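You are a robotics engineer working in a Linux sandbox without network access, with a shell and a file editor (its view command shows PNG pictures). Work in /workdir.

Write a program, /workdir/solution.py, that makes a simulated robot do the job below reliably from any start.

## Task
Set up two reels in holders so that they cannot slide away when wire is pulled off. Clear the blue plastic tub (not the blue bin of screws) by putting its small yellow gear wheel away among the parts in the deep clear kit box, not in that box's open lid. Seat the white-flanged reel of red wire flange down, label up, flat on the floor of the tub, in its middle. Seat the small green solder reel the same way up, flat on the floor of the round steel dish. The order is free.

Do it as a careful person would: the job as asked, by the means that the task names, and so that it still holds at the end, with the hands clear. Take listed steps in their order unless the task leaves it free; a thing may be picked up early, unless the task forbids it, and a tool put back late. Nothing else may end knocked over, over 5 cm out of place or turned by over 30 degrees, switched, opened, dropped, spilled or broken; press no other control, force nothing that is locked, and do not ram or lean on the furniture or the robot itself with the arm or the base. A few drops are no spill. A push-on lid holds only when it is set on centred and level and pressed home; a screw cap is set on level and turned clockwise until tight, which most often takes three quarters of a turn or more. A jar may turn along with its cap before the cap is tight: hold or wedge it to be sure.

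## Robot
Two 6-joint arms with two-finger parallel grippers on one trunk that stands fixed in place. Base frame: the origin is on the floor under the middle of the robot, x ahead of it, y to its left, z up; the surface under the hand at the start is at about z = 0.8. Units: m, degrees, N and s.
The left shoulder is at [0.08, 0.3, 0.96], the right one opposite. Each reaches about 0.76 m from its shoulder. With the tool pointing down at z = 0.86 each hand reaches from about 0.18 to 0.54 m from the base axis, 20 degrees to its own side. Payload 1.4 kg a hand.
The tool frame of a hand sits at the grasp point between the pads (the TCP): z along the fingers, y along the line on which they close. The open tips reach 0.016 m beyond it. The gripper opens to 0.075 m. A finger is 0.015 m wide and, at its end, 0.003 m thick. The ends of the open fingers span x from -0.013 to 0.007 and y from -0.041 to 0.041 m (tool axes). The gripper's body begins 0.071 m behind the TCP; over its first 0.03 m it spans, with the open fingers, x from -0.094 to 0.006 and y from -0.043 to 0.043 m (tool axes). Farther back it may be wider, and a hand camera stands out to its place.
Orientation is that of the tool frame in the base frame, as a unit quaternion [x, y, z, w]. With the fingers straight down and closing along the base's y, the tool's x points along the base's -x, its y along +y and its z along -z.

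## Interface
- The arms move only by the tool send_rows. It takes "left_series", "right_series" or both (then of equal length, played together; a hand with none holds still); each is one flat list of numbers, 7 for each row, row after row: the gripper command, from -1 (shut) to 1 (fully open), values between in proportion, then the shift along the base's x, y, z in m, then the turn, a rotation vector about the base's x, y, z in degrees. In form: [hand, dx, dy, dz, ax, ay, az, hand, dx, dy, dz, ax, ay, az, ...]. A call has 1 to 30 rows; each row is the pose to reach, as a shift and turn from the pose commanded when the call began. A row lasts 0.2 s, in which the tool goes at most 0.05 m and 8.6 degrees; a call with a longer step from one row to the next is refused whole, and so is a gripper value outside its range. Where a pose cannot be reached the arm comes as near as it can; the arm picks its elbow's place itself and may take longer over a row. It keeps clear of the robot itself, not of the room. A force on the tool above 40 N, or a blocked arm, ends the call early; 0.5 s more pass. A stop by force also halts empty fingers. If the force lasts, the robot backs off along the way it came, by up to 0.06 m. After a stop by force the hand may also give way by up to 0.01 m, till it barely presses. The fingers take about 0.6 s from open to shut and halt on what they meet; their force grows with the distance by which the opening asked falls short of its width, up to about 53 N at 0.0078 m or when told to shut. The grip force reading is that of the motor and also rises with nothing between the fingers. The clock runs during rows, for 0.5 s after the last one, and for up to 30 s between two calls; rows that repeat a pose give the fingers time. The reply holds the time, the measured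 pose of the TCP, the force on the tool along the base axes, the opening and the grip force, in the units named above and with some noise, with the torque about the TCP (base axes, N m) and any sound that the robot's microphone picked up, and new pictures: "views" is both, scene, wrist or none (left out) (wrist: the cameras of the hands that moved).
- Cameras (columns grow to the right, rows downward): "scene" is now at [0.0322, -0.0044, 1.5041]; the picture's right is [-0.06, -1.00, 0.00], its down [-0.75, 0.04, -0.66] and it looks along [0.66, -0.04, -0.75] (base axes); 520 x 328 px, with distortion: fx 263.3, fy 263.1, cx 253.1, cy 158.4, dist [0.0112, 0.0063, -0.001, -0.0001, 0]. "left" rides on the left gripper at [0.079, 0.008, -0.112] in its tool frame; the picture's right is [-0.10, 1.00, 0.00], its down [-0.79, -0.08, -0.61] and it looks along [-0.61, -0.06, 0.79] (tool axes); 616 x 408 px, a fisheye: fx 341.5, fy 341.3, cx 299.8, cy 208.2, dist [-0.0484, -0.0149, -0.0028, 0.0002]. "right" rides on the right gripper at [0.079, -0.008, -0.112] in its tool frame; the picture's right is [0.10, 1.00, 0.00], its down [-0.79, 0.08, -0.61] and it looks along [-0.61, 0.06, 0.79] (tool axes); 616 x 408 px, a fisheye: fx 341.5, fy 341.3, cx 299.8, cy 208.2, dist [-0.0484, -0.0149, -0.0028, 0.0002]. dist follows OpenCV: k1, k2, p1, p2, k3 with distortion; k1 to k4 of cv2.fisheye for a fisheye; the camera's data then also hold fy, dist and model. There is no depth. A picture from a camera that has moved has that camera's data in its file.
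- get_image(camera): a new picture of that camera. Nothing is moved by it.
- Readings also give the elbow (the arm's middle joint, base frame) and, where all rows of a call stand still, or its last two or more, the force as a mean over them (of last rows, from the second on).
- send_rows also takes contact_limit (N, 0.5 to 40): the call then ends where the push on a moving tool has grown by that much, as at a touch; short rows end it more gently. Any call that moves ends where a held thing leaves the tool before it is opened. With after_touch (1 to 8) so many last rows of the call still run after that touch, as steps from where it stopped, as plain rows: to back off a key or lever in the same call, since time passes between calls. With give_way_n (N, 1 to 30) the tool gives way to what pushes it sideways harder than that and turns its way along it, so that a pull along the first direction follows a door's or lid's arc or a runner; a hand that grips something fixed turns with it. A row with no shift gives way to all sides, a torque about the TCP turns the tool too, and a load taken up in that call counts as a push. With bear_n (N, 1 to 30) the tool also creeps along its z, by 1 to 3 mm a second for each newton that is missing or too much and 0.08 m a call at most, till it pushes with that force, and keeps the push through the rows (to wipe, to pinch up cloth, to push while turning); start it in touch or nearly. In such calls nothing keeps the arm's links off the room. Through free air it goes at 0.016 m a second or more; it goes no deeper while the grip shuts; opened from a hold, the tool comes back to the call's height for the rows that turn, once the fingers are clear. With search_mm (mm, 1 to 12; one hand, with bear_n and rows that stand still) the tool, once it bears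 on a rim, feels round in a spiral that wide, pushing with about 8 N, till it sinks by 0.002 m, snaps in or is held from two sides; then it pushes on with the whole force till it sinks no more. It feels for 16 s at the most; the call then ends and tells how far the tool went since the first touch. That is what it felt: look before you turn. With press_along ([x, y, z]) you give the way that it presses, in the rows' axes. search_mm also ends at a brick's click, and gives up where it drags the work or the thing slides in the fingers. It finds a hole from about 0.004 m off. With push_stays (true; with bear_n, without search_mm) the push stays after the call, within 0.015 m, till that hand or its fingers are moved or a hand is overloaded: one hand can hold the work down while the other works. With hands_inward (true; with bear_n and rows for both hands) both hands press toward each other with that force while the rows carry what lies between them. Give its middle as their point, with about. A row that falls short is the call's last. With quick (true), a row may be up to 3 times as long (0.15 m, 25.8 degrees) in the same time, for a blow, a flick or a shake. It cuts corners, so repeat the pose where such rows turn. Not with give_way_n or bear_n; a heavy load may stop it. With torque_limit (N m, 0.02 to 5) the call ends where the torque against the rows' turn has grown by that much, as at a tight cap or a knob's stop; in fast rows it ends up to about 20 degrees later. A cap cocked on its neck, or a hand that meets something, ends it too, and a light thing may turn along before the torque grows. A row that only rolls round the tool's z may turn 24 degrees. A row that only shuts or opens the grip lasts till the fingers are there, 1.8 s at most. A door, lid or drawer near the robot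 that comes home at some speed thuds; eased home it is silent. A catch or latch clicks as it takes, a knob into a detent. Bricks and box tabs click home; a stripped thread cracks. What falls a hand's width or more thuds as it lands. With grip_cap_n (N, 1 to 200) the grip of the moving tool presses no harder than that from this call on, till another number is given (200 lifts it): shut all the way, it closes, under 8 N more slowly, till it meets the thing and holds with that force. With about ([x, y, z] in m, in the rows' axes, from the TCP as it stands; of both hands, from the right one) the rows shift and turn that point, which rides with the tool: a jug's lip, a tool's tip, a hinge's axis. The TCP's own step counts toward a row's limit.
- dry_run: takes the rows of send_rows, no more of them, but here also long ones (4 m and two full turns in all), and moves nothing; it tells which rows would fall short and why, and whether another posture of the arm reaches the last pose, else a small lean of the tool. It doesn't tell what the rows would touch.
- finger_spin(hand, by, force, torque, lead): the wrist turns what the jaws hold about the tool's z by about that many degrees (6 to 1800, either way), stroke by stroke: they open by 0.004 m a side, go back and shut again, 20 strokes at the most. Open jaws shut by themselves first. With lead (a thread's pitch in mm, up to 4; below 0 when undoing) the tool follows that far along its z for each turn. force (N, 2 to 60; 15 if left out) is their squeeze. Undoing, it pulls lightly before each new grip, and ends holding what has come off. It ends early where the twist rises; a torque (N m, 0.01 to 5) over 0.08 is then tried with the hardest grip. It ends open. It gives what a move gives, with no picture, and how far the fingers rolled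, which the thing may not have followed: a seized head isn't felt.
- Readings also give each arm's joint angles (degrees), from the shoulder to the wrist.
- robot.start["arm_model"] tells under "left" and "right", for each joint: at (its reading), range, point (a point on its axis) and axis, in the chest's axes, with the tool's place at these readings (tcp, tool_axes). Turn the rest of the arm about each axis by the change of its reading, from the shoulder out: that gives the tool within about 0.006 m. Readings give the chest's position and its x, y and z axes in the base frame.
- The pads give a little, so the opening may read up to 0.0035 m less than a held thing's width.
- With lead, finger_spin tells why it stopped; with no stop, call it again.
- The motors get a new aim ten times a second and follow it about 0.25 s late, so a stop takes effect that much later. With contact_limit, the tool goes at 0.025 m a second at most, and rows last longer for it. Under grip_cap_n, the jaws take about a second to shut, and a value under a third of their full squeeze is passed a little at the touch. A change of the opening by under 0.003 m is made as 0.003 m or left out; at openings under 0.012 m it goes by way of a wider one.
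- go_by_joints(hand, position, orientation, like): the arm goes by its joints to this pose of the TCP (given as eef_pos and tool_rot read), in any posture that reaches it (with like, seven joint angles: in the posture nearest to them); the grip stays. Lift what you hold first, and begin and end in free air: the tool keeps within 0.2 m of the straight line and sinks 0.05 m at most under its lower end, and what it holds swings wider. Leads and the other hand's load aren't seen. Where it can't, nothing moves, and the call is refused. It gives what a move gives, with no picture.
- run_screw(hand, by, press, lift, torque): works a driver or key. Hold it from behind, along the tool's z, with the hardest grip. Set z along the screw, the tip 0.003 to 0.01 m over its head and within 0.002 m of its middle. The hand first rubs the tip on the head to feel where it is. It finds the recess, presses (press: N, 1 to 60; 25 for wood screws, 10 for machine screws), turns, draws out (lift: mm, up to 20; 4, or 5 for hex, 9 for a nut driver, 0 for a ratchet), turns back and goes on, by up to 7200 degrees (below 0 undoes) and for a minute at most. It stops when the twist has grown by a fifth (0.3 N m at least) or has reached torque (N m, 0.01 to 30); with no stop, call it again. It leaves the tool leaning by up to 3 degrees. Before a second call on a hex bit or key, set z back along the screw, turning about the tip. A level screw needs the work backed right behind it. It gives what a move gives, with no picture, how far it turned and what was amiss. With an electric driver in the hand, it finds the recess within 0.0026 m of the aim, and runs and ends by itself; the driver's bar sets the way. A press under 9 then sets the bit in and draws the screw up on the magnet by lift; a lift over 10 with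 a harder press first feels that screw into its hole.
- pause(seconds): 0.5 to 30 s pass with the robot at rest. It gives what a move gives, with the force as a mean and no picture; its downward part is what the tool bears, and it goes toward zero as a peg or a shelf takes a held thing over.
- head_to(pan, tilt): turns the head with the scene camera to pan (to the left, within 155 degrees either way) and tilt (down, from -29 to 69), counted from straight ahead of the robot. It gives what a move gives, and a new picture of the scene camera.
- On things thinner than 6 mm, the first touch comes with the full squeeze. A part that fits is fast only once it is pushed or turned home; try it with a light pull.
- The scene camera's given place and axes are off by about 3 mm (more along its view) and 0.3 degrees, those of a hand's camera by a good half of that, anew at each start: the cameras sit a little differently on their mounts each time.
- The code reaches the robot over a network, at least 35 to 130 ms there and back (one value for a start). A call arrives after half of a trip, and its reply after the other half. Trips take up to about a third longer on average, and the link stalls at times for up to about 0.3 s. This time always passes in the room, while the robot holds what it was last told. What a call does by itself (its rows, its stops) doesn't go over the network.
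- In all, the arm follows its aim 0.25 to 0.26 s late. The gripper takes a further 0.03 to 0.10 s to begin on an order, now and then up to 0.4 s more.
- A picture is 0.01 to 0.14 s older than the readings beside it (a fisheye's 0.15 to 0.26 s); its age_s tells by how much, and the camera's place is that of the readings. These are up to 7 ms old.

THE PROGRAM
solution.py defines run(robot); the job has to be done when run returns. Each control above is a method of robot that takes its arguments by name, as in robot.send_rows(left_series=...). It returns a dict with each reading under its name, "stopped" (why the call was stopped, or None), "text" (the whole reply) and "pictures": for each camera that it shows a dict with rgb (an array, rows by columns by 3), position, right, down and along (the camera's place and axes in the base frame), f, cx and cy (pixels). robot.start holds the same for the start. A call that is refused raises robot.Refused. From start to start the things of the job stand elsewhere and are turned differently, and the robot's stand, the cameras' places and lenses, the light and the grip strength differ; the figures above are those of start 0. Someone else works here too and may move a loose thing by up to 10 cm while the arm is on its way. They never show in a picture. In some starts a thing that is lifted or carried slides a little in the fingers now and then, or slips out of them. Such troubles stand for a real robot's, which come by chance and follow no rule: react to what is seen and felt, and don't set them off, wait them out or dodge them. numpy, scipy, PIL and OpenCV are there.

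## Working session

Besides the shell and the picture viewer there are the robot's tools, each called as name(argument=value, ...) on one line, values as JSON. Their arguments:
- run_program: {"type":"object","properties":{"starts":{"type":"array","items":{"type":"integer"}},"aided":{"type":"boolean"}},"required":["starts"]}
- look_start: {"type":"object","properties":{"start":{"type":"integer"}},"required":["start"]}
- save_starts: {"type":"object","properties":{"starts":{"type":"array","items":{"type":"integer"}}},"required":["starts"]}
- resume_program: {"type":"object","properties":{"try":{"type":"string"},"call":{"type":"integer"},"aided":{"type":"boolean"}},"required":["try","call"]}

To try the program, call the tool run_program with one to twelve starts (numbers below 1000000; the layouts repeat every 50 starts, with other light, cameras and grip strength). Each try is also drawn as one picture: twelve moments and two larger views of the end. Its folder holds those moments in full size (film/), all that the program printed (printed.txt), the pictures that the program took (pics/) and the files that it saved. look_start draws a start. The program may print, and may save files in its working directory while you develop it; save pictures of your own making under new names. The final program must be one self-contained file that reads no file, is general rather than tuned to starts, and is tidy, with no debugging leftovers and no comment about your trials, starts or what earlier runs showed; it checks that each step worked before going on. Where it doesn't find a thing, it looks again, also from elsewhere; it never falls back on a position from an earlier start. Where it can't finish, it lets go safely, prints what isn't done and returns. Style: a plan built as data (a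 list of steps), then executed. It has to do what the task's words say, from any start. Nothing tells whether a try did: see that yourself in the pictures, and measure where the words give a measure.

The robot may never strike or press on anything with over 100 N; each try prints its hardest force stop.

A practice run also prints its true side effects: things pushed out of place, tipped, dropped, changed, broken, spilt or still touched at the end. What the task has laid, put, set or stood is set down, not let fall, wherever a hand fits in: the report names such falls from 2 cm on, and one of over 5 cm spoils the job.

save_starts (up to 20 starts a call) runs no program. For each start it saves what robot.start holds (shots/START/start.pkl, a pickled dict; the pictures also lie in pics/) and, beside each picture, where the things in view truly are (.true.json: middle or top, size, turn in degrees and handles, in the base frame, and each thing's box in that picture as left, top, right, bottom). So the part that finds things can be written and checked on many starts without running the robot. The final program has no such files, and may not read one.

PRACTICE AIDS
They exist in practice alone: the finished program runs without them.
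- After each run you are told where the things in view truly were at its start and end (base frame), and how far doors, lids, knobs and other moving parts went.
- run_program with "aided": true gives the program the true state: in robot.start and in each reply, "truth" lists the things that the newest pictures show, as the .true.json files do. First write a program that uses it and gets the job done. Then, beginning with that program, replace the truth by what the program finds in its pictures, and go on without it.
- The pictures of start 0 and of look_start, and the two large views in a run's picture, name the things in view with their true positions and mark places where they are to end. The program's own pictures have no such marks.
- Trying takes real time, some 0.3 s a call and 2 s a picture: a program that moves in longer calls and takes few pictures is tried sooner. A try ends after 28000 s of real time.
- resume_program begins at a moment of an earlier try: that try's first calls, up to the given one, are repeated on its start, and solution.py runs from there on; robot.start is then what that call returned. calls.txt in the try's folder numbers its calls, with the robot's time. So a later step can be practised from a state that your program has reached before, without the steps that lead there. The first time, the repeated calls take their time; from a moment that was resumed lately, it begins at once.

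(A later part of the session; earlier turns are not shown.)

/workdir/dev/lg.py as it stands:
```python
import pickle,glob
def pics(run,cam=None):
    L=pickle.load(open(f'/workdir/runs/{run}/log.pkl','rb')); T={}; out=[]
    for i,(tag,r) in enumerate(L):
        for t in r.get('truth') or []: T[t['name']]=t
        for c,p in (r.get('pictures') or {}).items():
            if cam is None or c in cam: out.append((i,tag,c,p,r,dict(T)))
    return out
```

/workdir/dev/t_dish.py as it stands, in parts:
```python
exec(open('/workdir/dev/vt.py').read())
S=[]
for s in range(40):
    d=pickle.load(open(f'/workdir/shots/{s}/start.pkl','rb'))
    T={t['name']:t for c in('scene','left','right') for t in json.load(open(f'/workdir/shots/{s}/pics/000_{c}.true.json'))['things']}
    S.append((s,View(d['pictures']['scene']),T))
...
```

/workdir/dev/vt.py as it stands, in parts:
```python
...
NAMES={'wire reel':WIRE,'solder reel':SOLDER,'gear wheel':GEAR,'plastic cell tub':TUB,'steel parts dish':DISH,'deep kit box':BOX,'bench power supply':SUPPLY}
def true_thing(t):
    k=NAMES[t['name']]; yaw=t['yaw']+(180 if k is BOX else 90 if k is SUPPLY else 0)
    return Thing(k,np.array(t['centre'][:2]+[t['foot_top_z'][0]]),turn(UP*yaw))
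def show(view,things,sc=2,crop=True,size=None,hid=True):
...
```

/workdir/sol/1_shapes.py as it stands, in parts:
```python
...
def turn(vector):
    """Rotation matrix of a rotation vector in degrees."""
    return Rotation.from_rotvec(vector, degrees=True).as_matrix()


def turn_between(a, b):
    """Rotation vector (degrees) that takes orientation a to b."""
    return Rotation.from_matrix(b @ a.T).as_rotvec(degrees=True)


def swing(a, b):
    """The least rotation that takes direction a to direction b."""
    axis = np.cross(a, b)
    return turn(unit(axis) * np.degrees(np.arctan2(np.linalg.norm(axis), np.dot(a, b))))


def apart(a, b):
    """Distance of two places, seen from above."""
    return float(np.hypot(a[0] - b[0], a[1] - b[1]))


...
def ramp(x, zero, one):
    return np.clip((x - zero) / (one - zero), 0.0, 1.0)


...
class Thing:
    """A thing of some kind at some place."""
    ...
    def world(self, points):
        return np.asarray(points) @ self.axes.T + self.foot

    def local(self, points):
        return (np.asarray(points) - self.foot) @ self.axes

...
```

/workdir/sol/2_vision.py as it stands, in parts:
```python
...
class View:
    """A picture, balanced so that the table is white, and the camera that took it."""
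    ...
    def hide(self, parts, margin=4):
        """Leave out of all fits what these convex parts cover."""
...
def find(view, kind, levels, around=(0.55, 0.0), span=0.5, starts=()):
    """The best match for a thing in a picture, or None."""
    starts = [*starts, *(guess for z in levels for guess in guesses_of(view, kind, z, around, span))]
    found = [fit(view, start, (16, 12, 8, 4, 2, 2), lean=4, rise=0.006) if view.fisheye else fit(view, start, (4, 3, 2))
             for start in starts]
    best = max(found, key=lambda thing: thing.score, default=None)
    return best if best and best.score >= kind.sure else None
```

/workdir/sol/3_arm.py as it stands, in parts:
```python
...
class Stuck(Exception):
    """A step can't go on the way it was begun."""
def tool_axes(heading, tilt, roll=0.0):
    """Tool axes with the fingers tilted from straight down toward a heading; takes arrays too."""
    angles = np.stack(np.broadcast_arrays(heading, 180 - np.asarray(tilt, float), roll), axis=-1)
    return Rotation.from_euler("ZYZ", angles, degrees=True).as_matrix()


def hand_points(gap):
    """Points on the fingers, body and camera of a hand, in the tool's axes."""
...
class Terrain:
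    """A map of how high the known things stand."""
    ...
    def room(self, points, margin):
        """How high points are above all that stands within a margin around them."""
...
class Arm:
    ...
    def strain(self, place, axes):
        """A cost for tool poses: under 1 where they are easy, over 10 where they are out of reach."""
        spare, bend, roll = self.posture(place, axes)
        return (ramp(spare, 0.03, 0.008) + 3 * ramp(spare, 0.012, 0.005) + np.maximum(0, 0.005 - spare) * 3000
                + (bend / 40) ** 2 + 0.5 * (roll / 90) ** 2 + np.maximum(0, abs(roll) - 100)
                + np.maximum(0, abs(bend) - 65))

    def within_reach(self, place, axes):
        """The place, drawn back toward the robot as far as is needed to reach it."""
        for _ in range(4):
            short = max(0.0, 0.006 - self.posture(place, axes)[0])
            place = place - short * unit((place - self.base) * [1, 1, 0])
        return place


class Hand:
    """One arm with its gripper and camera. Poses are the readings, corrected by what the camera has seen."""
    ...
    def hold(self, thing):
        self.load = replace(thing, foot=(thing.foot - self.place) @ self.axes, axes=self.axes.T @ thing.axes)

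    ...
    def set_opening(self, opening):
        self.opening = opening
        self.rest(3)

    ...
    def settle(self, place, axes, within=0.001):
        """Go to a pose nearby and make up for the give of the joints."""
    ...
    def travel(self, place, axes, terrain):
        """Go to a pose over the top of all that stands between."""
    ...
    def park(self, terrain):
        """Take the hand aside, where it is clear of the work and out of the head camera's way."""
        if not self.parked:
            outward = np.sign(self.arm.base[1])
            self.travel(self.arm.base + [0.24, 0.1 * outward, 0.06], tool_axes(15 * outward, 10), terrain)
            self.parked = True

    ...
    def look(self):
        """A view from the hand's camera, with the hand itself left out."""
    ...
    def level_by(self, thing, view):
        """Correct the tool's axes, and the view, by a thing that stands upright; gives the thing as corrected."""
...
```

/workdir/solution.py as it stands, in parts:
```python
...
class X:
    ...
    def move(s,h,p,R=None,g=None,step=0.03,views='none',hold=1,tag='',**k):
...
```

```bash
cd /workdir && cat > sol/4_job.py <<'E'


# --------------------------------------------------------------------- steps

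@dataclass(frozen=True)
class Step:
    """Take a thing and set it down in a holder."""
    what: str
    kind: Kind
    holder: Kind
    spot: tuple         # where its foot is to be, in the holder's axes
    leeway: float       # how far from there it may end
    over: float         # how high above the spot it clears the holder
    pinch: float        # the height at which the fingers take it
    depth: float        # where that lies along the tool's z
    opening: float      # of the fingers around it
    flat: bool = True   # whether it has to go down level

    def grasp(self, thing, axes):
        """Where the TCP is to be to take the thing with these tool axes; the tips stay above its foot."""
        place = thing.world([0, 0, self.pinch]) - axes @ [-0.002, 0, self.depth]
        tips = place + axes @ [0.0055, 0, 0.016]
        return place + thing.up * np.maximum(0, -thing.local(tips)[..., 2:])

    def release(self, holder, load, axes):
        """Where the TCP is to be when the held thing rests on the spot."""
        sunk = (axes @ load.up)[..., :2]
        rise = np.linalg.norm(sunk, axis=-1, keepdims=True) * self.kind.size[0] / 2
        return holder.world(self.spot) + UP * rise - axes @ load.foot

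    def holds(self, thing, holder, doubt=0.0):
        """Whether a thing, as seen, is where this step is to bring it."""
        off = holder.local(thing.foot) - self.spot
        if not self.flat:
            return bool((abs(off + self.spot) < np.divide(self.holder.size, [2, 2, 0.8]) - 0.005).all())
        return np.hypot(*off[:2]) < self.leeway + doubt and abs(off[2]) < 0.005 and thing.lean < 6


def grid(*ranges):
    return [values.ravel() for values in np.meshgrid(*ranges)]


def pose_cost(hand, terrain, places, axes, gap, rise):
    """How awkward tool poses are, together with those that much above them."""
    points = places[:, None] + hand_points(gap) @ axes.transpose(0, 2, 1)
    touching = np.maximum(0, -terrain.room(points, 0.002).min(axis=1) - 0.001)
    close = sum(ramp(terrain.room(points, margin), 0.008, -0.004).sum(axis=1) for margin in (0.006, 0.012, 0.02))
    return (hand.arm.strain(places, axes) + hand.arm.strain(places + UP * rise, axes)
            + 1000 * touching + 0.05 * close)


def levelled(axes, load):
    """Tool axes near the given ones in which the held thing stands upright."""
    return swing(axes @ load.up, UP) @ axes


def best_release(hand, step, holder, load, terrain):
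    """The cost and the tool axes of the best way to set a held thing down."""
    heading = hand.arm.heading(holder.world(step.spot))
    if step.flat:
        start = levelled(tool_axes(heading, 20), load)
        axes = turn(np.arange(-180, 180, 5)[:, None] * UP) @ start
        cost = np.zeros(len(axes))
    else:
        axes = tool_axes(*grid(heading + np.arange(-60, 61, 10), np.arange(20, 71, 5), np.arange(-90, 91, 15)))
        cost = 6 * (1 - (axes @ load.up)[:, 2])
    cost = cost + pose_cost(hand, terrain, step.release(holder, load, axes), axes, step.opening, 0.7 * step.over)
    return cost.min(), axes[cost.argmin()]


def best_grasp(hand, step, thing, holder, terrain):
    """The cost and the tool axes of the best way to take a thing, with setting it down in mind."""
    options = []
    for tilt in range(10, 56, 5):
        axes = swing(UP, thing.up) @ tool_axes(hand.arm.heading(thing.foot) + np.arange(-180, 180, 5), tilt)
        places = step.grasp(thing, axes)
        cost = pose_cost(hand, terrain, places, axes, step.opening, 0.04) + ((tilt - 15) / 20) ** 2
        best = cost.argmin()
        load = replace(thing, foot=(thing.foot - places[best]) @ axes[best], axes=axes[best].T @ thing.axes)
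        later = best_release(hand, step, holder, load, terrain)[0] if step.flat else 0
        options.append((cost[best] + later, axes[best]))
    return min(options, key=lambda option: option[0])


class Job:
    """The robot at the bench, with what it has seen there."""
    HEAD_POSES = ((0, 54), (-25, 50), (25, 50), (0, 66))
    TOO_AWKWARD = 25

    def __init__(self, robot):
        self.robot = robot
        self.hands = [Hand(robot, side) for side in ("left", "right")]
        self.things = {}

    def terrain(self, without=None):
        return Terrain([thing for kind, thing in self.things.items() if kind is not without])

    def level_at(self, place):
        """The height of what a thing would stand on at a place."""
        holders = Terrain([self.things[kind] for kind in (TUB, DISH) if kind in self.things])
        return place[2] - float(holders.room(place, 0))

    def survey(self, needed):
        """Find the things with the head camera, from several head poses if those needed don't show."""
        for hand in self.hands:
            hand.park(self.terrain())
        self.things = {}
        for pan, tilt in self.HEAD_POSES:
            view = View(self.robot.head_to(pan=pan, tilt=tilt)["pictures"]["scene"])
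            for kind in (SUPPLY, BOX, TUB, DISH, WIRE, SOLDER, GEAR):
                if kind not in self.things:
                    self.spot(view, kind)
            if all(kind in self.things for kind in needed):
                return

    def spot(self, view, kind):
        """Look for a thing on the bench and in the holders."""
        found = [find(view, kind, [TABLE])]
        if kind in (WIRE, SOLDER, GEAR):
            for holder, floor in ((TUB, TUB_FLOOR), (DISH, DISH_FLOOR), (BOX, BOX_FLOOR)):
                if holder in self.things and (holder is not BOX or kind is GEAR):
                    holder = self.things[holder]
                    inside = find(view, kind, [TABLE + floor], holder.foot, max(holder.kind.size) / 2)
                    if inside and (abs(holder.local(inside.foot)) < np.divide(holder.kind.size, [2, 2, 1])).all():
                        found = [inside]
        if found[0]:
            self.things[kind] = found[0]

    def see(self, hand, view, kind, upright=True):
        """Find a thing again in a hand's view."""
        last = self.things[kind]
        thing = find(view, kind, [last.foot[2]], last.foot, 0.14, [last])
        if not thing:
            raise Stuck(f"the {kind.name} doesn't show in the {hand.side} hand's camera")
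        self.things[kind] = hand.level_by(thing, view) if upright else thing
        return self.things[kind]

    def see_loose(self, hand, step):
        """Look at the thing that is to be taken."""
        view = hand.look()
        if step.kind is GEAR:
            if TUB in self.things and apart(self.things[TUB].foot, self.things[GEAR].foot) < 0.06:
                self.see(hand, view, TUB)
            thing = self.see(hand, view, GEAR, upright=False)
            self.things[GEAR] = replace(thing, axes=np.eye(3)) if thing.lean < 12 else thing
            return self.things[GEAR]
        return self.see(hand, view, step.kind)

    def see_held(self, hand, view):
        """Find how the held thing lies in the fingers, and leave it out of the view."""
        held = fit(view, hand.held, (16, 12, 8, 4, 2, 2), lean=8, rise=0.006, slide=0.006)
        if held.score > 0.6 * held.kind.sure:
            hand.hold(held)
        view.hide([hand.held.world(held.kind.solids[0])])

    def see_holder(self, hand, step):
        view = hand.look()
        self.see_held(hand, view)
        return self.see(hand, view, step.holder)

    def approach(self, step):
        """Bring the better hand over the thing, following it if it moves. Gives the hand and its axes."""
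        for _ in range(4):
            thing, terrain = self.things[step.kind], self.terrain(step.kind)
            cost, axes, hand = min(((*best_grasp(hand, step, thing, self.things[step.holder], terrain), hand)
                                    for hand in self.hands), key=lambda option: option[0])
            if cost > self.TOO_AWKWARD:
                raise Stuck(f"no hand can get at the {step.kind.name}")
            for other in self.hands:
                if other is not hand:
                    other.park(self.terrain())
            hand.opening = step.opening
            hand.travel(step.grasp(thing, axes) + UP * 0.06, axes, self.terrain())
            if apart(self.see_loose(hand, step).foot, thing.foot) < 0.02:
                return hand, axes
        raise Stuck(f"the {step.kind.name} keeps moving")

    def pick(self, hand, step, axes):
        """Line the fingers up over the thing, lower them around it and shut them."""
        slack = (step.opening - step.kind.size[0]) / 2
        thing = self.things[step.kind]
        for _ in range(5):
            hand.settle(step.grasp(thing, axes) + UP * 0.03, axes)
            last, thing = thing, self.see_loose(hand, step)
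            if apart(last.foot, thing.foot) > 0.02:
                raise Stuck(f"the {step.kind.name} has moved")
            miss = (step.grasp(thing, axes) + UP * 0.03 - hand.place) @ axes
            if abs(miss[1]) < 0.3 * slack and np.linalg.norm(turn_between(hand.axes, axes)) < 1.5:
                break
        for _ in range(4):
            hand.move(step.grasp(thing, axes), axes=axes, pace=0.01, contact_limit=12)
            thing = self.see_loose(hand, step)
            miss = step.grasp(thing, axes) - hand.place
            if abs(miss @ axes[:, 1]) > slack + 0.001 or np.linalg.norm(miss) > 0.035:
                raise Stuck(f"the {step.kind.name} isn't between the fingers")
            if miss[2] > -0.0012 and np.linalg.norm(miss) < 0.004:
                break
        else:
            raise Stuck(f"the fingers don't go down around the {step.kind.name}")
        hand.set_opening(0)
        if abs(hand.gap - step.kind.size[0]) > 0.006:
            hand.set_opening(step.opening)
            raise Stuck(f"the fingers missed the {step.kind.name}")
        hand.hold(self.things.pop(step.kind))
        hand.move(hand.place + UP * 0.018, pace=0.01)
        self.see_held(hand, hand.look())

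    def carry(self, hand, step):
        """Bring the held thing over its spot, following the holder if it moves. Gives the tool's axes."""
        for _ in range(4):
            holder, terrain = self.things[step.holder], self.terrain()
            cost, axes = best_release(hand, step, holder, hand.load, terrain)
            if cost > self.TOO_AWKWARD:
                raise Stuck(f"the hand can't get at the {step.holder.name}")
            hand.travel(step.release(holder, hand.load, axes) + UP * step.over, axes, terrain)
            if apart(self.see_holder(hand, step).foot, holder.foot) < 0.02:
                return axes
        raise Stuck(f"the {step.holder.name} keeps moving")

    def put(self, hand, step, axes):
        """Lower the held thing onto its spot, looking on the way, and let go once it rests there."""
        def goal():
            return step.release(self.things[step.holder], hand.load, axes)

        for rise in (step.over, 0.01):
            for _ in range(4):
                axes = levelled(axes, hand.load) if step.flat else axes
                aim = hand.arm.within_reach(goal() + UP * rise, axes)
                if hand.place[2] > aim[2] + 0.01:
                    hand.move(aim, axes=axes, pace=0.01, contact_limit=12)
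                else:
                    hand.settle(aim, axes)
                self.see_holder(hand, step)
                miss = hand.arm.within_reach(goal() + UP * rise, axes) - hand.place
                if np.hypot(*miss[:2]) < 0.25 * step.leeway and (hand.held.lean < 2 or not step.flat):
                    break
        for _ in range(3):
            before = hand.place
            hand.move(goal() - UP * 0.004, axes=axes, pace=0.005, contact_limit=12)
            self.see_holder(hand, step)
            if hand.place[2] - goal()[2] < 0.002 or before[2] - hand.place[2] < 0.001:
                break
        if hand.place[2] - goal()[2] > (0.005 if step.flat else 0.015):
            raise Stuck(f"the {step.kind.name} doesn't go down into the {step.holder.name}")
        self.let_go(hand, step)

    def let_go(self, hand, step):
        self.things[step.kind], hand.load = hand.held, None
        hand.set_opening(step.opening)
        hand.move(hand.arm.within_reach(hand.place + UP * 0.045, hand.axes), pace=0.015)

    def check(self, hand, step):
        """Make sure with the hand's camera that the thing rests where it should."""
        view = hand.look()
        thing = self.see(hand, view, step.kind, upright=False)
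        view.hide([thing.world(thing.kind.solids[0])])
        if not step.holds(thing, self.see(hand, view, step.holder, upright=False)):
            raise Stuck(f"the {step.kind.name} didn't come to rest in its place")

    def carry_out(self, step):
        self.survey((step.kind, step.holder))
        for kind in (step.kind, step.holder):
            if kind not in self.things:
                raise Stuck(f"the {kind.name} is nowhere to be seen")
        hand, axes = self.approach(step)
        self.pick(hand, step, axes)
        self.put(hand, step, self.carry(hand, step))
        self.check(hand, step)


PLAN = [
    Step("gear wheel in the kit box", GEAR, BOX, spot=(-0.04, -0.031, BOX_FLOOR), leeway=0.012, over=0.04,
         pinch=0.002, depth=0.016, opening=0.038, flat=False),
    Step("wire reel in the tub", WIRE, TUB, spot=(0, 0, TUB_FLOOR), leeway=0.005, over=0.044,
         pinch=0.0436, depth=-0.003, opening=OPEN),
    Step("solder reel in the dish", SOLDER, DISH, spot=(0, 0, DISH_FLOOR), leeway=0.015, over=0.028,
         pinch=0.0255, depth=-0.001, opening=0.066),
]


def run(robot):
    job = Job(robot)
    for step in PLAN:
        for _ in range(2):
            try:
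                job.carry_out(step)
                break
            except Stuck as trouble:
                print(f"{step.what}: {trouble}")
                if any(hand.load for hand in job.hands):
                    return
    job.survey(())
E
cat > dev/rec.py <<'E'


# ---- dev recording (not part of the final program)
import pickle as _pk, traceback as _tb, time as _time
_run = run
np.set_printoptions(precision=1, suppress=True, linewidth=220)
_LOG = []; _TXT = []
def _say(s): _TXT.append(f"{len(_LOG)-1:3d} {s}")
class _Rec:
    def __init__(s, robot):
        s._r = robot; s.start = robot.start; s.Refused = robot.Refused; _LOG.append(("start", {}, robot.start, {}))
    def __getattr__(s, name):
        f = getattr(s._r, name)
        def call(**k):
            rep = f(**k); _LOG.append((name, k, rep, {})); return rep
        return call
def _wrap(cls, name, after):
    f = getattr(cls, name)
    def g(*a, **k):
        return after(f, *a, **k)
    setattr(cls, name, g)
def _send(f, h, poses, **o):
    p0 = h.place
    try: return f(h, poses, **o)
    finally:
        r = h.reading; want = poses[-1][0]
        _say(f"{h.side[0]} t={r['t']:.1f} n={len(poses)} d={want*1000} w={poses[-1][1]} err={(h.place-p0-want)*1000} at={h.place*1000} F={np.array(r[h.side+'_wrist_force'])} gap={h.gap*1000:.1f} g={r[h.side+'_grip_force']} {o or ''} {r['stopped'] or ''} {[k for k in r if 'reach' in k] or ''}")
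_wrap(Hand, "send", _send)
def _look(f, h):
    v = f(h); _LOG[-1][3].update(side=h.side, eye=v.eye.copy(), axes=v.axes.copy(), place=h.place, tool=h.axes, gap=h.gap, fits=[]); return v
_wrap(Hand, "look", _look)
_fit0 = fit
def fit(view, start, reaches, *a, **k):
    t = _fit0(view, start, reaches, *a, **k)
    if t.kind.name != "fingers":
        _LOG[-1][3].setdefault("fits", []).append((t.kind.name, start.foot, start.axes, t.foot, t.axes, t.score, view.eye.copy(), view.axes.copy()))
    return t
def _see(f, job, hand, view, kind, *a, **k):
    last = job.things[kind]; t = f(job, hand, view, kind, *a, **k)
    _say(f"   see {kind.name} s={t.score:.2f} at={t.foot*1000} moved={(t.foot-last.foot)*1000} lean={t.lean:.1f} skew={turn_between(np.eye(3), hand.skew)} top_in_tool={(t.top-hand.place)@hand.axes*1000}"); return t
_wrap(Job, "see", _see)
def _held(f, job, hand, view):
    f(job, hand, view); _say(f"   held s={hand.load.score:.2f} top={hand.load.top*1000} up={hand.load.up*57.3} foot={hand.held.foot*1000} lean={hand.held.lean:.1f}")
_wrap(Job, "see_held", _held)
def _survey(f, job, *a, **k):
    f(job, *a, **k); _say("SURVEY " + "; ".join(f"{k.name} {t.foot*1000} {t.score:.2f}" for k, t in job.things.items()))
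_wrap(Job, "survey", _survey)
def _phase(n):
    def g(f, *a, **k):
        _say("== " + n); return f(*a, **k)
    return g
for _n in ("approach", "pick", "carry", "put", "let_go", "check"): _wrap(Job, _n, _phase(_n))
def _desc(name):
    f = globals()[name]
    def g(hand, *a):
        c, A = f(hand, *a)
        import inspect
        if inspect.stack()[1].function != "best_grasp":
            e = Rotation.from_matrix(A).as_euler("ZYZ", degrees=True); _say(f"   {name} {hand.side} cost={c:.1f} head={e[0]:.0f} tilt={180-e[1]:.0f} roll={e[2]:.0f}")
        return c, A
    globals()[name] = g
_desc("best_grasp"); _desc("best_release")
_print = print
def print(*a): _say("!! " + " ".join(map(str, a))); _print(len(_LOG) - 1, *a)
def run(robot):
    try: _run(_Rec(robot))
    except Exception: _say(_tb.format_exc()); _print(_tb.format_exc()[-900:])
    finally:
        _pk.dump(_LOG, open("log.pkl", "wb")); open("trace.txt", "w").write("\n".join(_TXT) + "\n")
E
cat > dev/mk.sh <<'E'
#!/bin/bash
cd /workdir
if [ "$1" = final ]; then cat sol/[0-9]_*.py > solution.py; else cat sol/[0-9]_*.py dev/rec.py $2 > solution.py; fi
python3 -c "import ast;ast.parse(open('solution.py').read())" && wc -l solution.py
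E
chmod +x dev/mk.sh; dev/mk.sh
cat > dev/t_plan.py <<'E'
exec(open('/workdir/dev/vt.py').read())
class R: pass
for s in range(int(sys.argv[1]),int(sys.argv[2])):
    r=R(); r.start=pickle.load(open(f'/workdir/shots/{s}/start.pkl','rb')); j=Job(r)
    T={t['name']:t for c in('scene','left','right') for t in json.load(open(f'/workdir/shots/{s}/pics/000_{c}.true.json'))['things']}
    j.things={k:true_thing(T[n]) for n,k in NAMES.items() if n in T}
    out=f'{s:2d}';t0=time.time()
    for st in PLAN:
        if st.kind not in j.things or st.holder not in j.things: out+=' | missing'; continue
        th,ho=j.things[st.kind],j.things[st.holder]; te=j.terrain(st.kind)
        c,A,h=min(((*best_grasp(h,st,th,ho,te),h) for h in j.hands),key=lambda o:o[0])
        p=st.grasp(th,A); load=replace(th,foot=(th.foot-p)@A,axes=A.T@th.axes); c2,B=best_release(h,st,ho,load,te)
        e=Rotation.from_matrix(A).as_euler('ZYZ',degrees=True); f=Rotation.from_matrix(B).as_euler('ZYZ',degrees=True)
        out+=f' | {h.side[0]} {c:4.1f} h{e[0]-h.arm.heading(th.foot):4.0f} t{180-e[1]:3.0f} >{c2:4.1f} h{f[0]-h.arm.heading(ho.world(st.spot)):4.0f} t{180-f[1]:3.0f} r{f[2]:3.0f}'
        j.things[st.kind]=Thing(st.kind,ho.world(st.spot))
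    print(out,round(time.time()-t0,1))
E
python3 dev/t_plan.py 0 40
```

```text
1087 solution.py
 0 | r  1.4 h -15 t 15 > 4.0 h -10 t 45 r-15 | r  1.5 h   0 t 10 > 1.4 h   5 t 10 r  0 | l  0.5 h  -0 t 10 > 0.4 h  -0 t 10 r -0 0.3
 1 | r  1.4 h -15 t 15 > 4.0 h -10 t 45 r-15 | r  1.5 h   0 t 10 > 1.4 h   5 t 10 r -0 | l  0.4 h  -0 t 15 > 0.4 h  15 t 15 r -0 0.3
 2 | r  1.5 h -15 t 20 > 8.9 h -10 t 55 r-15 | r  1.5 h   0 t 20 > 1.5 h   5 t 20 r  0 | l  0.5 h   0 t 15 > 0.4 h   5 t 15 r  0 0.3
 3 | r  1.4 h -15 t 15 > 4.0 h -10 t 45 r-15 | r  1.5 h   0 t 10 > 1.4 h   5 t 10 r -0 | l  0.4 h   0 t 10 > 0.3 h -10 t 10 r  0 0.3
 4 | r  1.4 h -10 t 15 > 3.9 h -10 t 40 r-15 | r  1.5 h   0 t 15 > 1.5 h  10 t 15 r -0 | l  0.5 h  -0 t 10 > 0.4 h  15 t 10 r -0 0.3
 5 | r  1.5 h -20 t 15 > 4.5 h   0 t 45 r -0 | r  1.5 h   0 t 15 > 1.5 h  -5 t 15 r  0 | l  0.4 h   0 t 10 > 0.3 h   0 t 10 r  0 0.4
 6 | r  1.4 h -10 t 15 > 3.9 h -10 t 40 r-15 | r  1.5 h   0 t 15 > 1.5 h  10 t 15 r -0 | l  0.5 h   0 t 15 > 0.4 h   5 t 15 r  0 0.3
 7 | r  1.4 h -15 t 15 > 4.0 h -10 t 45 r-15 | r  1.5 h   0 t 10 > 1.4 h   5 t 10 r -0 | l  0.5 h   0 t 15 > 0.4 h  -5 t 15 r  0 0.3
 8 | r  1.5 h -20 t 15 > 4.5 h   0 t 45 r -0 | r  1.5 h  -0 t 15 > 1.5 h  -5 t 15 r -0 | l  0.5 h  -0 t 15 > 0.4 h   5 t 15 r  0 0.4
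 9 | r  1.7 h -20 t 25 >11.9 h   0 t 55 r -0 | r  1.8 h   0 t 25 > 1.5 h   5 t 25 r  0 | l  0.4 h   0 t 15 > 0.4 h   0 t 15 r  0 0.4
10 | r  1.7 h -20 t 25 >11.9 h   0 t 55 r  0 | r  1.8 h   0 t 25 > 1.5 h   5 t 25 r  0 | l  0.5 h  -0 t 15 > 0.4 h -10 t 15 r -0 0.4
11 | r  1.4 h -10 t 20 > 3.2 h  10 t 40 r  0 | r  1.5 h   0 t 15 > 1.5 h  15 t 15 r  0 | missing 0.3
12 | r  1.4 h -15 t 15 > 4.0 h -10 t 45 r-15 | r  1.5 h   0 t 10 > 1.4 h   5 t 10 r -0 | l  0.5 h   0 t 10 > 0.4 h   5 t 10 r  0 0.4
13 | r  1.7 h -20 t 25 >11.9 h  -0 t 55 r  0 | r  1.8 h  -0 t 25 > 1.5 h   5 t 25 r  0 | missing 0.3
14 | r  1.4 h -15 t 15 > 4.0 h -10 t 45 r-15 | r  1.5 h   0 t 10 > 1.4 h   5 t 10 r -0 | l  0.4 h  -0 t 15 > 0.4 h -10 t 15 r  0 0.4
15 | r  1.4 h -15 t 15 > 4.0 h -10 t 45 r-15 | r  1.5 h   0 t 10 > 1.4 h   5 t 10 r -0 | l  0.4 h   0 t 15 > 0.4 h   5 t 15 r -0 0.4
16 | r  1.4 h  -5 t 15 > 5.1 h -20 t 55 r-15 | r  1.4 h   0 t 15 > 1.4 h  10 t 15 r  0 | l  1.1 h  -0 t 30 > 0.5 h  10 t 30 r  0 0.4
17 | r  1.4 h -15 t 15 > 4.0 h -10 t 45 r-15 | r  1.5 h   0 t 10 > 1.4 h   5 t 10 r  0 | l  0.5 h  -0 t 10 > 0.4 h   0 t 10 r  0 0.3
18 | r  1.4 h -15 t 15 > 4.0 h -10 t 45 r-15 | r  1.5 h   0 t 10 > 1.4 h   5 t 10 r -0 | l  0.5 h   0 t 15 > 0.5 h -15 t 15 r  0 0.3
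19 | r  1.5 h -15 t 20 > 8.9 h -10 t 55 r-15 | r  1.5 h   0 t 20 > 1.5 h   5 t 20 r -0 | l  0.4 h   0 t 15 > 0.4 h -10 t 15 r -0 0.3
20 | r  1.4 h -15 t 15 > 4.0 h -10 t 45 r-15 | r  1.9 h  25 t 10 > 1.4 h   5 t 10 r -0 | l  0.6 h   0 t 20 > 0.5 h   5 t 20 r  0 0.3
21 | r  1.5 h -15 t 20 > 8.9 h -10 t 55 r-15 | r  1.5 h  -0 t 20 > 1.5 h   5 t 20 r -0 | l  0.6 h   0 t 20 > 0.5 h   0 t 20 r -0 0.3
22 | r  1.4 h  -5 t 15 > 5.1 h -20 t 55 r-15 | r  1.4 h  -0 t 15 > 1.4 h  10 t 15 r  0 | l  0.5 h  -0 t 15 > 0.5 h  15 t 15 r  0 0.4
23 | r  1.4 h -15 t 15 > 4.0 h -10 t 45 r-15 | r  1.5 h   0 t 10 > 1.4 h   5 t 10 r  0 | l  0.5 h   0 t 10 > 0.4 h  10 t 10 r -0 0.4
24 | r  1.4 h -15 t 15 > 4.0 h -10 t 45 r-15 | r  1.5 h   0 t 10 > 1.4 h   5 t 10 r -0 | l  0.4 h   0 t 15 > 0.4 h  -5 t 15 r -0 0.3
25 | r  1.7 h -20 t 25 >11.9 h   0 t 55 r  0 | r  1.8 h   0 t 25 > 1.5 h   5 t 25 r  0 | l  0.4 h   0 t 15 > 0.3 h  -5 t 15 r  0 0.3
26 | r  1.4 h -15 t 15 > 4.0 h -10 t 45 r-15 | r  1.8 h  45 t 10 > 1.4 h   5 t 10 r  0 | l  0.6 h  -0 t 20 > 0.5 h  -5 t 20 r  0 0.3
27 | r  1.4 h  -5 t 20 >12.4 h -10 t 60 r-15 | r  1.8 h   0 t 25 > 1.6 h  10 t 25 r  0 | l  1.2 h   0 t 30 > 0.6 h   5 t 30 r  0 0.3
28 | r  1.4 h -15 t 15 > 4.0 h -10 t 45 r-15 | r  1.5 h   0 t 10 > 1.4 h   5 t 10 r  0 | l  0.4 h   0 t 15 > 0.4 h   5 t 15 r  0 0.3
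29 | r  1.4 h  -5 t 15 > 5.1 h -20 t 55 r-15 | r  1.4 h   0 t 15 > 1.4 h  10 t 15 r  0 | l  0.7 h   0 t 20 > 0.6 h   5 t 20 r  0 0.4
30 | r  1.5 h -15 t 20 > 8.9 h -10 t 55 r-15 | r  1.5 h   0 t 20 > 1.5 h   5 t 20 r -0 | l  0.7 h  -0 t 25 > 0.4 h   0 t 25 r  0 0.5
31 | r  1.4 h -15 t 15 > 4.0 h -10 t 45 r-15 | r  1.5 h   0 t 10 > 1.4 h   5 t 10 r  0 | l  0.5 h   0 t 15 > 0.5 h   0 t 15 r -0 0.4
32 | r  1.5 h -15 t 20 > 8.9 h -10 t 55 r-15 | r  1.5 h   0 t 20 > 1.5 h   5 t 20 r  0 | l  0.4 h   0 t 15 > 0.4 h  -5 t 15 r  0 0.5
33 | r  1.4 h -10 t 15 > 2.9 h   0 t 30 r -0 | r  1.4 h  -5 t 15 > 1.4 h   5 t 15 r  0 | l  0.4 h  -0 t 15 > 0.4 h  -0 t 15 r -0 0.6
34 | r  1.7 h -20 t 25 >11.9 h  -0 t 55 r  0 | r  1.8 h   0 t 25 > 1.5 h   5 t 25 r  0 | l  0.5 h   0 t 10 > 0.4 h   5 t 10 r  0 0.6
35 | r  1.4 h  -5 t 15 > 5.1 h -20 t 55 r-15 | r  1.4 h   0 t 15 > 1.4 h  10 t 15 r -0 | l  0.5 h   0 t 15 > 0.4 h   5 t 15 r  0 0.5
36 | r  1.4 h -10 t 15 > 2.9 h  -0 t 30 r -0 | r  1.4 h  -5 t 15 > 1.4 h   5 t 15 r  0 | missing 0.4
37 | r  1.4 h -15 t 15 > 4.0 h -10 t 45 r-15 | r  1.5 h   0 t 10 > 1.4 h   5 t 10 r -0 | l  0.5 h   0 t 15 > 0.4 h   0 t 15 r  0 0.6
38 | r  1.7 h -20 t 25 >11.9 h   0 t 55 r  0 | r  1.8 h  -0 t 25 > 1.5 h   5 t 25 r  0 | l  0.4 h   0 t 15 > 0.3 h  -5 t 15 r  0 0.5
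39 | r  1.4 h -10 t 15 > 3.9 h -10 t 40 r-15 | r  1.5 h  -0 t 15 > 1.5 h  10 t 15 r -0 | l  0.5 h   0 t 15 > 0.4 h   0 t 15 r  0 0.5
```

run_program(starts=[0], aided=true)

```text
start 0: the program ran to its end; ended at 162 s after 151 calls; force stops 0; side effects: cell tub was pushed out of place; picture: runs/005_start0/film.png
truly, at the start (base frame, m): gear wheel middle [0.48, -0.08, 0.809], turned -180.0 degrees; deep kit box middle [0.714, -0.085, 0.827], turned 157.0 degrees; wire reel middle [0.367, -0.24, 0.822], turned -77.0 degrees; plastic cell tub middle [0.48, -0.08, 0.818], turned -180.0 degrees; solder reel middle [0.332, 0.212, 0.813], turned 72.0 degrees; dish top [0.501, 0.145, 0.814], turned -82.0 degrees; marker pen middle [0.33, -0.41, 0.809], turned -100.0 degrees; voltage knob middle [0.483, -0.427, 0.884], turned to 0.0 degrees (shut 0.0, open 270.0); output button middle [0.521, -0.379, 0.829], slid to -0.0 (shut 0.0, open 0.003); supply power button middle [0.54, -0.346, 0.829], slid to -0.0 (shut 0.0, open 0.003); cross screwdriver middle [0.558, 0.385, 0.815], turned -87.0 degrees; steel parts dish middle [0.501, 0.145, 0.815], turned -82.0 degrees; bench power supply middle [0.561, -0.42, 0.864], turned -120.0 degrees; hex key middle [0.607, 0.455, 0.802], turned -100.0 degrees; masking tape middle [0.4, -0.57, 0.812], turned -180.0 degrees; deep kit box catch middle [0.601, -0.084, 0.854], turned to 90.0 degrees (shut 0.0, open 90.0)
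truly, at the end (base frame, m): gear wheel middle [0.399, -0.036, 0.809], turned 159.0 degrees; deep kit box middle [0.714, -0.085, 0.827], turned 157.0 degrees; wire reel middle [0.416, -0.005, 0.832], turned -66.0 degrees; plastic cell tub middle [0.416, -0.003, 0.818], turned 174.0 degrees; solder reel middle [0.499, 0.145, 0.827], turned 86.0 degrees; dish top [0.501, 0.145, 0.814], turned -82.0 degrees; marker pen middle [0.33, -0.41, 0.809], turned -100.0 degrees; voltage knob middle [0.483, -0.427, 0.884], turned to 0.0 degrees (shut 0.0, open 270.0); masking tape middle [0.4, -0.57, 0.812], turned -180.0 degrees; output button middle [0.521, -0.379, 0.829], slid to -0.0 (shut 0.0, open 0.003); bench power supply middle [0.561, -0.42, 0.864], turned -120.0 degrees; supply power button middle [0.54, -0.346, 0.829], slid to -0.0 (shut 0.0, open 0.003); cross screwdriver middle [0.558, 0.385, 0.815], turned -87.0 degrees; hex key middle [0.607, 0.455, 0.802], turned -100.0 degrees; steel parts dish middle [0.501, 0.145, 0.815], turned -82.0 degrees; wire offcut middle [0.382, -0.715, 0.802], turned -80.0 degrees
truly, parts that move: voltage knob turns from 0 (shut) to 270 (open) degrees: 0 at the start, 0 to 0 on the way, 0 at the end; output button slides from 0 (shut) to 3 (open) mm: -0 at the start, -0 to -0 on the way, -0 at the end; supply power button slides from 0 (shut) to 3 (open) mm: -0 at the start, -0 to -0 on the way, -0 at the end; deep kit box catch turns from 0 (shut) to 90 (open) degrees: 90 at the start, 90 to 90 on the way, 90 at the end; deep kit box catch turns from 0 (shut) to 90 (open) degrees: 90 at the start, 90 to 90 on the way, 90 at the end; deep kit box catch turns from 0 (shut) to 90 (open) degrees: 90 at the start, 90 to 90 on the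 way, 90 at the end; thumb stick turns from -25 (shut) to 25 (open) degrees: -0 at the start, -0 to -0 on the way, -0 at the end; servo horn turns from -90 (shut) to 90 (open) degrees: -0 at the start, -0 to -0 on the way, -0 at the end
23 gear wheel in the kit box: the gear wheel isn't between the fingers
35 gear wheel in the kit box: the gear wheel doesn't show in the left hand's camera
84 wire reel in the tub: the wire reel didn't come to rest in its place
89 wire reel in the tub: the tub is nowhere to be seen
105 solder reel in the dish: the solder reel slipped out of the fingers
```

```bash
cd /workdir && head -75 runs/005_start0/trace.txt | cut -c1-250
```

```text
  1 l t=2.0 n=7 d=[-94.4  98.3 130.5] w=[  1.6 -10.6  14.9] err=[ 1.4  0.1 -4.4] at=[ 301.4  399.9 1015.6] F=[ 1.3 -0.1 -1.3] gap=74.9 g=0.0   
  2 r t=4.0 n=7 d=[ -98.  -100.8  135.8] w=[ -0.9  -9.8 -15.4] err=[-0.2 -1.8 -2.4] at=[ 299.8 -402.  1017.6] F=[ 2.7  0.6 -1.2] gap=74.9 g=0.0   
  3 SURVEY power supply [829.1  28.  800. ] 0.44; kit box [713.2 -80.8 800. ] 0.64; tub [479.8 -75.9 800. ] 0.91; dish [498.7 148.  800. ] 0.95; wire reel [ 367.8 -235.   800. ] 0.86; solder reel [331.4 212.5 800. ] 0.69; gear wheel [478.7 -75.7 804.
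  3 == approach
  3    best_grasp left cost=2.4 head=-32 tilt=25 roll=0
  3    best_grasp right cost=1.5 head=8 tilt=15 roll=0
  4 r t=11.6 n=12 d=[ 172.9  325.5 -136.7] w=[-0.2 -5.5 23.3] err=[1.7 1.9 5.8] at=[474.4 -74.6 886.7] F=[-5.2 -3.3 -2.2] gap=38.0 g=0.0   
  5 r t=12.4 n=1 d=[0. 0. 0.] w=[0. 0. 0.] err=[-0.1  0.1 -0.2] at=[474.3 -74.5 886.5] F=[-5.1 -2.4 -0.7] gap=38.0 g=0.0   
  6    see tub s=0.98 at=[476.1 -79.4 800.6] moved=[-3.7 -3.6  0.6] lean=0.0 skew=[ 3.8  1.2 -1.1] top_in_tool=[11.7 -2.2 48.8]
  6    see gear wheel s=0.91 at=[478.1 -79.2 802.1] moved=[-0.6 -3.5 -1.9] lean=1.5 skew=[ 3.8  1.2 -1.1] top_in_tool=[16.8 -0.6 76.8]
  6 == pick
  7 r t=13.6 n=2 d=[ -2.2  -5.6 -37.4] w=[ 3.4  0.2 -0.3] err=[-2.3 -0.1 -6.8] at=[469.8 -80.2 842.3] F=[5.  2.8 0. ] gap=38.0 g=0.1   
  8 r t=14.3 n=1 d=[2.3 0.1 6.8] w=[ 1.  -0.9  0.1] err=[-0.6  0.2 -1.9] at=[471.5 -79.9 847.2] F=[ 3.7  2.1 -1.4] gap=38.0 g=0.0   
  9 r t=15.1 n=1 d=[ 0.6 -0.2  1.9] w=[-0.  -0.1 -0. ] err=[-0.4 -0.2 -1.9] at=[471.7 -80.3 847.2] F=[ 1.8  1.2 -2.1] gap=38.0 g=0.1   
 10 r t=15.9 n=1 d=[0.4 0.2 1.9] w=[-0.  -0.1  0.1] err=[-1.2 -0.9 -2. ] at=[470.9 -81.  847.1] F=[-0.7 -0.3 -2.9] gap=38.0 g=0.1   
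 11 r t=16.7 n=1 d=[1.2 0.9 2. ] w=[ 0.1 -0.3  0.2] err=[ 0.  -0.   0.2] at=[472.1 -80.1 849.3] F=[-0.9  0.6 -2. ] gap=38.0 g=0.1   
 12 r t=17.5 n=1 d=[0. 0. 0.] w=[0. 0. 0.] err=[0.  0.  0.2] at=[472.1 -80.1 849.5] F=[-0.3 -0.1 -2.3] gap=38.0 g=0.1   
 13    see tub s=0.99 at=[477.8 -81.4 802.1] moved=[ 1.7 -1.9  1.5] lean=0.0 skew=[ 4.7  1.4 -1.3] top_in_tool=[-2.4 -1.9 12.4]
 13    see gear wheel s=0.85 at=[480.4 -81.1 803.8] moved=[ 2.3 -1.9  1.6] lean=1.5 skew=[ 4.7  1.4 -1.3] top_in_tool=[ 2.3 -1.4 40.5]
 14 r t=18.5 n=1 d=[ 2.3 -1.8  1.2] w=[ 1.1 -0.  -0.1] err=[-1.2  0.6 -0.6] at=[473.2 -81.3 850.1] F=[-0.3  0.8 -2.4] gap=38.0 g=0.1   
 15 r t=19.2 n=1 d=[ 1.2 -0.6  0.6] w=[ 0.2 -0.3  0.1] err=[ 0.8 -0.5  0.7] at=[475.2 -82.4 851.4] F=[ 0.9  1.  -1.2] gap=38.0 g=0.0   
 16 r t=20.0 n=1 d=[-0.8  0.5 -0.7] w=[-0.1  0.1 -0.3] err=[ 1.2 -0.6  1.8] at=[475.6 -82.5 852.5] F=[ 7.8  3.2 -1.2] gap=38.0 g=0.1   
 17 r t=20.8 n=1 d=[-1.2  0.6 -1.8] w=[-0.1  0.2 -0.3] err=[1.5 0.6 2.5] at=[475.9 -81.3 853.2] F=[7.3 3.6 0.2] gap=38.0 g=0.0   
 18 r t=21.6 n=1 d=[-1.5 -0.6 -2.5] w=[-0.5  0.6  0.1] err=[0.8 0.2 1.8] at=[475.2 -81.7 852.5] F=[-1.1 -0.5 -0.7] gap=38.0 g=0.0   
 19 r t=22.3 n=1 d=[0. 0. 0.] w=[0. 0. 0.] err=[0.  0.1 0.1] at=[475.2 -81.6 852.6] F=[ 1.   0.2 -0.7] gap=38.0 g=0.1   
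 20    see tub s=0.98 at=[477.8 -81.  801.9] moved=[-0.1  0.4 -0.2] lean=0.0 skew=[ 4.7  1.5 -1.3] top_in_tool=[ 1.3  0.2 14.8]
 20    see gear wheel s=0.87 at=[479.6 -80.7 804.1] moved=[-0.8  0.4  0.3] lean=1.8 skew=[ 4.7  1.5 -1.3] top_in_tool=[ 6.7  0.1 42.2]
 21 r t=24.4 n=4 d=[ -1.6   0.  -31.6] w=[-0.3  0.2  0.1] err=[2.  0.5 9.8] at=[475.6 -81.1 830.8] F=[-0.1  0.5  2.1] gap=38.0 g=0.1 {'contact_limit': 12}  
 22 r t=25.2 n=1 d=[0. 0. 0.] w=[0. 0. 0.] err=[-0.1  0.   0. ] at=[475.5 -81.1 830.8] F=[0.3 0.  1.6] gap=38.0 g=0.2   
 23    see tub s=0.98 at=[478.6 -80.5 801.2] moved=[ 0.8  0.5 -0.7] lean=0.0 skew=[ 4.8  1.8 -1.3] top_in_tool=[-4.7  0.2 -5.3]
 23    see gear wheel s=0.65 at=[ 468.5 -108.6  803.6] moved=[-11.1 -27.9  -0.4] lean=1.2 skew=[ 4.8  1.8 -1.3] top_in_tool=[ 16.  -26.1  17.5]
 23 !! gear wheel in the kit box: the gear wheel isn't between the fingers
 24 r t=28.4 n=12 d=[-175.5 -319.1  189.2] w=[  0.2   5.5 -23.2] err=[ -1.   -0.5 -12.4] at=[ 299.  -400.7 1007.6] F=[-0.2 -0.3 -1.9] gap=38.0 g=0.0   
 25 SURVEY power supply [ 561. -412.  800.] 0.79; kit box [713.2 -80.8 800. ] 0.64; tub [479.7 -76.  800. ] 0.87; dish [498.4 147.9 800. ] 0.92; wire reel [ 367.8 -235.1  800. ] 0.86; solder reel [331.5 212.5 800. ] 0.69; gear wheel [ 468.7 -103.7  8
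 25 == approach
 25    best_grasp left cost=13.9 head=-110 tilt=50 roll=0
 25    best_grasp right cost=16.3 head=96 tilt=25 roll=0
 26 l t=36.8 n=21 d=[ 169.9 -488.9 -137.1] w=[ -37.   -33.3 -118.6] err=[-3.5  3.6 -4.9] at=[467.8 -85.4 873.6] F=[10.7 -4.7  0.5] gap=38.0 g=0.2   
 27 l t=37.5 n=1 d=[0. 0. 0.] w=[0. 0. 0.] err=[ 0.8 -0.8 -1.2] at=[468.6 -86.2 872.4] F=[ 9.5 -4.2  0.4] gap=38.0 g=0.0   
 28    see tub s=0.98 at=[485.1 -76.5 796. ] moved=[ 5.4 -0.6 -4. ] lean=0.0 skew=[-1.5 -0.3  1.8] top_in_tool=[40.5 11.9 14.6]
 28    see gear wheel s=0.75 at=[ 472.3 -109.7  798.3] moved=[ 3.5 -6.  -5.7] lean=0.9 skew=[-1.5 -0.3  1.8] top_in_tool=[39.1 10.5 59.7]
 28 == pick
 29 l t=38.8 n=2 d=[  8.2 -10.8 -29.6] w=[ 0.6  0.5 -0.3] err=[-3.4  3.7 15.7] at=[473.4 -93.3 858.5] F=[ 2.3 -2.1  0.8] gap=38.0 g=0.1   ['left hand out of reach, approached as far as the arm can']
 30 l t=39.5 n=1 d=[  3.4  -3.7 -15.7] w=[0.6 0.5 0.3] err=[ 4.7 -3.5 17.5] at=[ 481.5 -100.5  860.3] F=[-1.1  0.9  2.6] gap=38.0 g=0.1   
 31 l t=40.3 n=1 d=[ -4.7   3.5 -17.5] w=[2.2 2.6 0.1] err=[ 1.7 -2.   4.6] at=[478.5 -99.  847.4] F=[-4.1  4.   1.2] gap=38.0 g=0.0   ['left hand out of reach, approached as far as the arm can']
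 32 l t=41.4 n=1 d=[-1.7  2.  -4.6] w=[1.3 1.4 0.2] err=[-1.6  0.5 -2.1] at=[475.2 -96.5 840.7] F=[ 1.2 -0.7  0. ] gap=38.0 g=0.1   
 33 l t=42.1 n=1 d=[ 1.6 -0.5  2.1] w=[ 0.3  0.2 -0.1] err=[-1.8  0.6 -2.6] at=[475.  -96.4 840.2] F=[ 1.5 -1.4 -0.1] gap=38.0 g=0.1   ['left hand out of reach, approached as far as the arm can']
 34 l t=42.9 n=1 d=[0. 0. 0.] w=[0. 0. 0.] err=[-0.1  0.   0. ] at=[474.9 -96.4 840.2] F=[ 1.8 -0.4  0.1] gap=38.0 g=0.1   
 35    see tub s=0.92 at=[478.4 -76.9 794.8] moved=[-6.7 -0.4 -1.2] lean=0.0 skew=[-1.2 -1.6  1.4] top_in_tool=[19.6 -3.2 -9.4]
 35 !! gear wheel in the kit box: the gear wheel doesn't show in the left hand's camera
 36 l t=47.9 n=21 d=[-174.9  496.2  179.8] w=[ 37.4  34.  118. ] err=[-2.  -2.  -3.1] at=[ 298.   397.8 1016.9] F=[-1.8 -1.5 -1.2] gap=38.0 g=0.1   
 37 SURVEY power supply [ 560.4 -412.8  800. ] 0.79; kit box [713.  -80.6 800. ] 0.64; tub [415.7   0.9 800. ] 0.86; dish [498.6 147.9 800. ] 0.92; wire reel [ 367.8 -235.1  800. ] 0.87; solder reel [331.7 212.7 800. ] 0.69; gear wheel [403.5 -31.6 8
 37 == approach
 37    best_grasp left cost=3.4 head=-60 tilt=40 roll=0
 37    best_grasp right cost=1.5 head=12 tilt=10 roll=0
 38 r t=53.8 n=8 d=[  67.4  165.3 -107.3] w=[ 0.4 -1.3 27.2] err=[-2.   0.4  6.3] at=[ 364.4 -235.   906.6] F=[-2.2 -0.5  0. ] gap=74.9 g=0.0   
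 39 r t=54.5 n=1 d=[0. 0. 0.] w=[0. 0. 0.] err=[0. 0. 0.] at=[ 364.4 -235.   906.6] F=[-1.7  0.9  0.4] gap=74.9 g=0.0   
 40    see wire reel s=0.99 at=[ 364.1 -237.7  799.3] moved=[-3.7 -2.6 -0.7] lean=0.0 skew=[ 4.   2.4 -1.1] top_in_tool=[11.7 -3.7 61.2]
 40 == pick
 41 r t=55.7 n=2 d=[ -1.7  -3.  -37.1] w=[-1.  -0.2 -0.2] err=[4.2 0.3 2.3] at=[ 366.9 -237.7  871.8] F=[0.2 0.5 3.3] gap=74.9 g=0.0   
 42 r t=56.5 n=1 d=[-4.2 -0.3 -2.3] w=[-0.3  0.9 -0. ] err=[ 0.6  0.3 -1.5] at=[ 363.3 -237.7  868. ] F=[-1.3 -0.7  0.6] gap=74.9 g=0.1   
 43 r t=57.3 n=1 d=[-0.6 -0.3  1.5] w=[ 0.  -0.1 -0.1] err=[-0.2 -0.2 -1.5] at=[ 362.5 -238.2  868. ] F=[ 1.9 -0.3 -0.5] gap=74.9 g=0.0   
 44 r t=58.1 n=1 d=[0. 0. 0.] w=[0. 0. 0.] err=[-0.1  0.   0. ] at=[ 362.4 -238.2  868. ] F=[ 2.4 -0.9  0. ] gap=74.9 g=0.0   
 45    see wire reel s=1.00 at=[ 364.9 -237.6  798.9] moved=[ 0.8  0.1 -0.4] lean=0.0 skew=[ 4.   2.6 -1.1] top_in_tool=[ 1.5  0.1 24.2]
 46 r t=60.0 n=3 d=[  1.    0.3 -28.8] w=[ 0.1 -0.5 -0. ] err=[-1.7 -0.7  3.9] at=[ 361.7 -238.6  843.1] F=[ 0.6 -0.4  0.8] gap=74.9 g=0.0 {'contact_limit': 12}  
 47 r t=60.8 n=1 d=[0. 0. 0.] w=[0. 0. 0.] err=[ 0.  -0.1  0. ] at=[ 361.7 -238.7  843.1] F=[-0.3  0.   1.2] gap=74.9 g=0.1   
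 48    see wire reel s=0.99 at=[ 366.4 -237.7  798.7] moved=[ 1.5 -0.1 -0.1] lean=0.0 skew=[ 4.   2.3 -1.1] top_in_tool=[-4.8  0.   0.2]
 49 r t=61.7 n=1 d=[ 3.3  0.7 -4.1] w=[-0.1  0.4 -0. ] err=[-2.5 -0.8 -1.9] at=[ 362.5 -238.8  837.1] F=[-3.   0.5  0.2] gap=74.9 g=0.1 {'contact_limit': 12}  
 50 r t=62.5 n=1 d=[0. 0. 0.] w=[0. 0. 0.] err=[0.1 0.  0. ] at=[ 362.6 -238.8  837.1] F=[-1.3  0.   1.5] gap=74.9 g=0.1   
 51    see wire reel s=0.98 at=[ 366.6 -237.4  798.9] moved=[0.2 0.3 0.1] lean=0.0 skew=[ 3.9  2.2 -1.1] top_in_tool=[-5.3  0.5 -5.9]
 52 r t=64.0 n=3 d=[0. 0. 0.] w=[0. 0. 0.] err=[ 0.   0.  -0.1] at=[ 362.6 -238.8  837. ] F=[-3.2 -1.3  0.3] gap=68.0 g=52.6   
 53 r t=65.0 n=2 d=[ 0.  0. 18.] w=[0. 0. 0.] err=[-4.5 -0.8 -9.8] at=[ 358.1 -239.6  845.2] F=[ 0.6 -0.1 -3.6] gap=68.0 g=52.8   
 54 r t=65.8 n=1 d=[0. 0. 0.] w=[0. 0. 0.] err=[0. 0. 0.] at=[ 358.1 -239.6  845.2] F=[ 0.4 -0.9 -3.1] gap=68.0 g=52.6   
 55    held s=0.99 top=[-5.5  0.2 -6.1] up=[-10.   -0.2 -56.4] foot=[ 361.  -238.5  807. ] lean=2.1
 55 == carry
```

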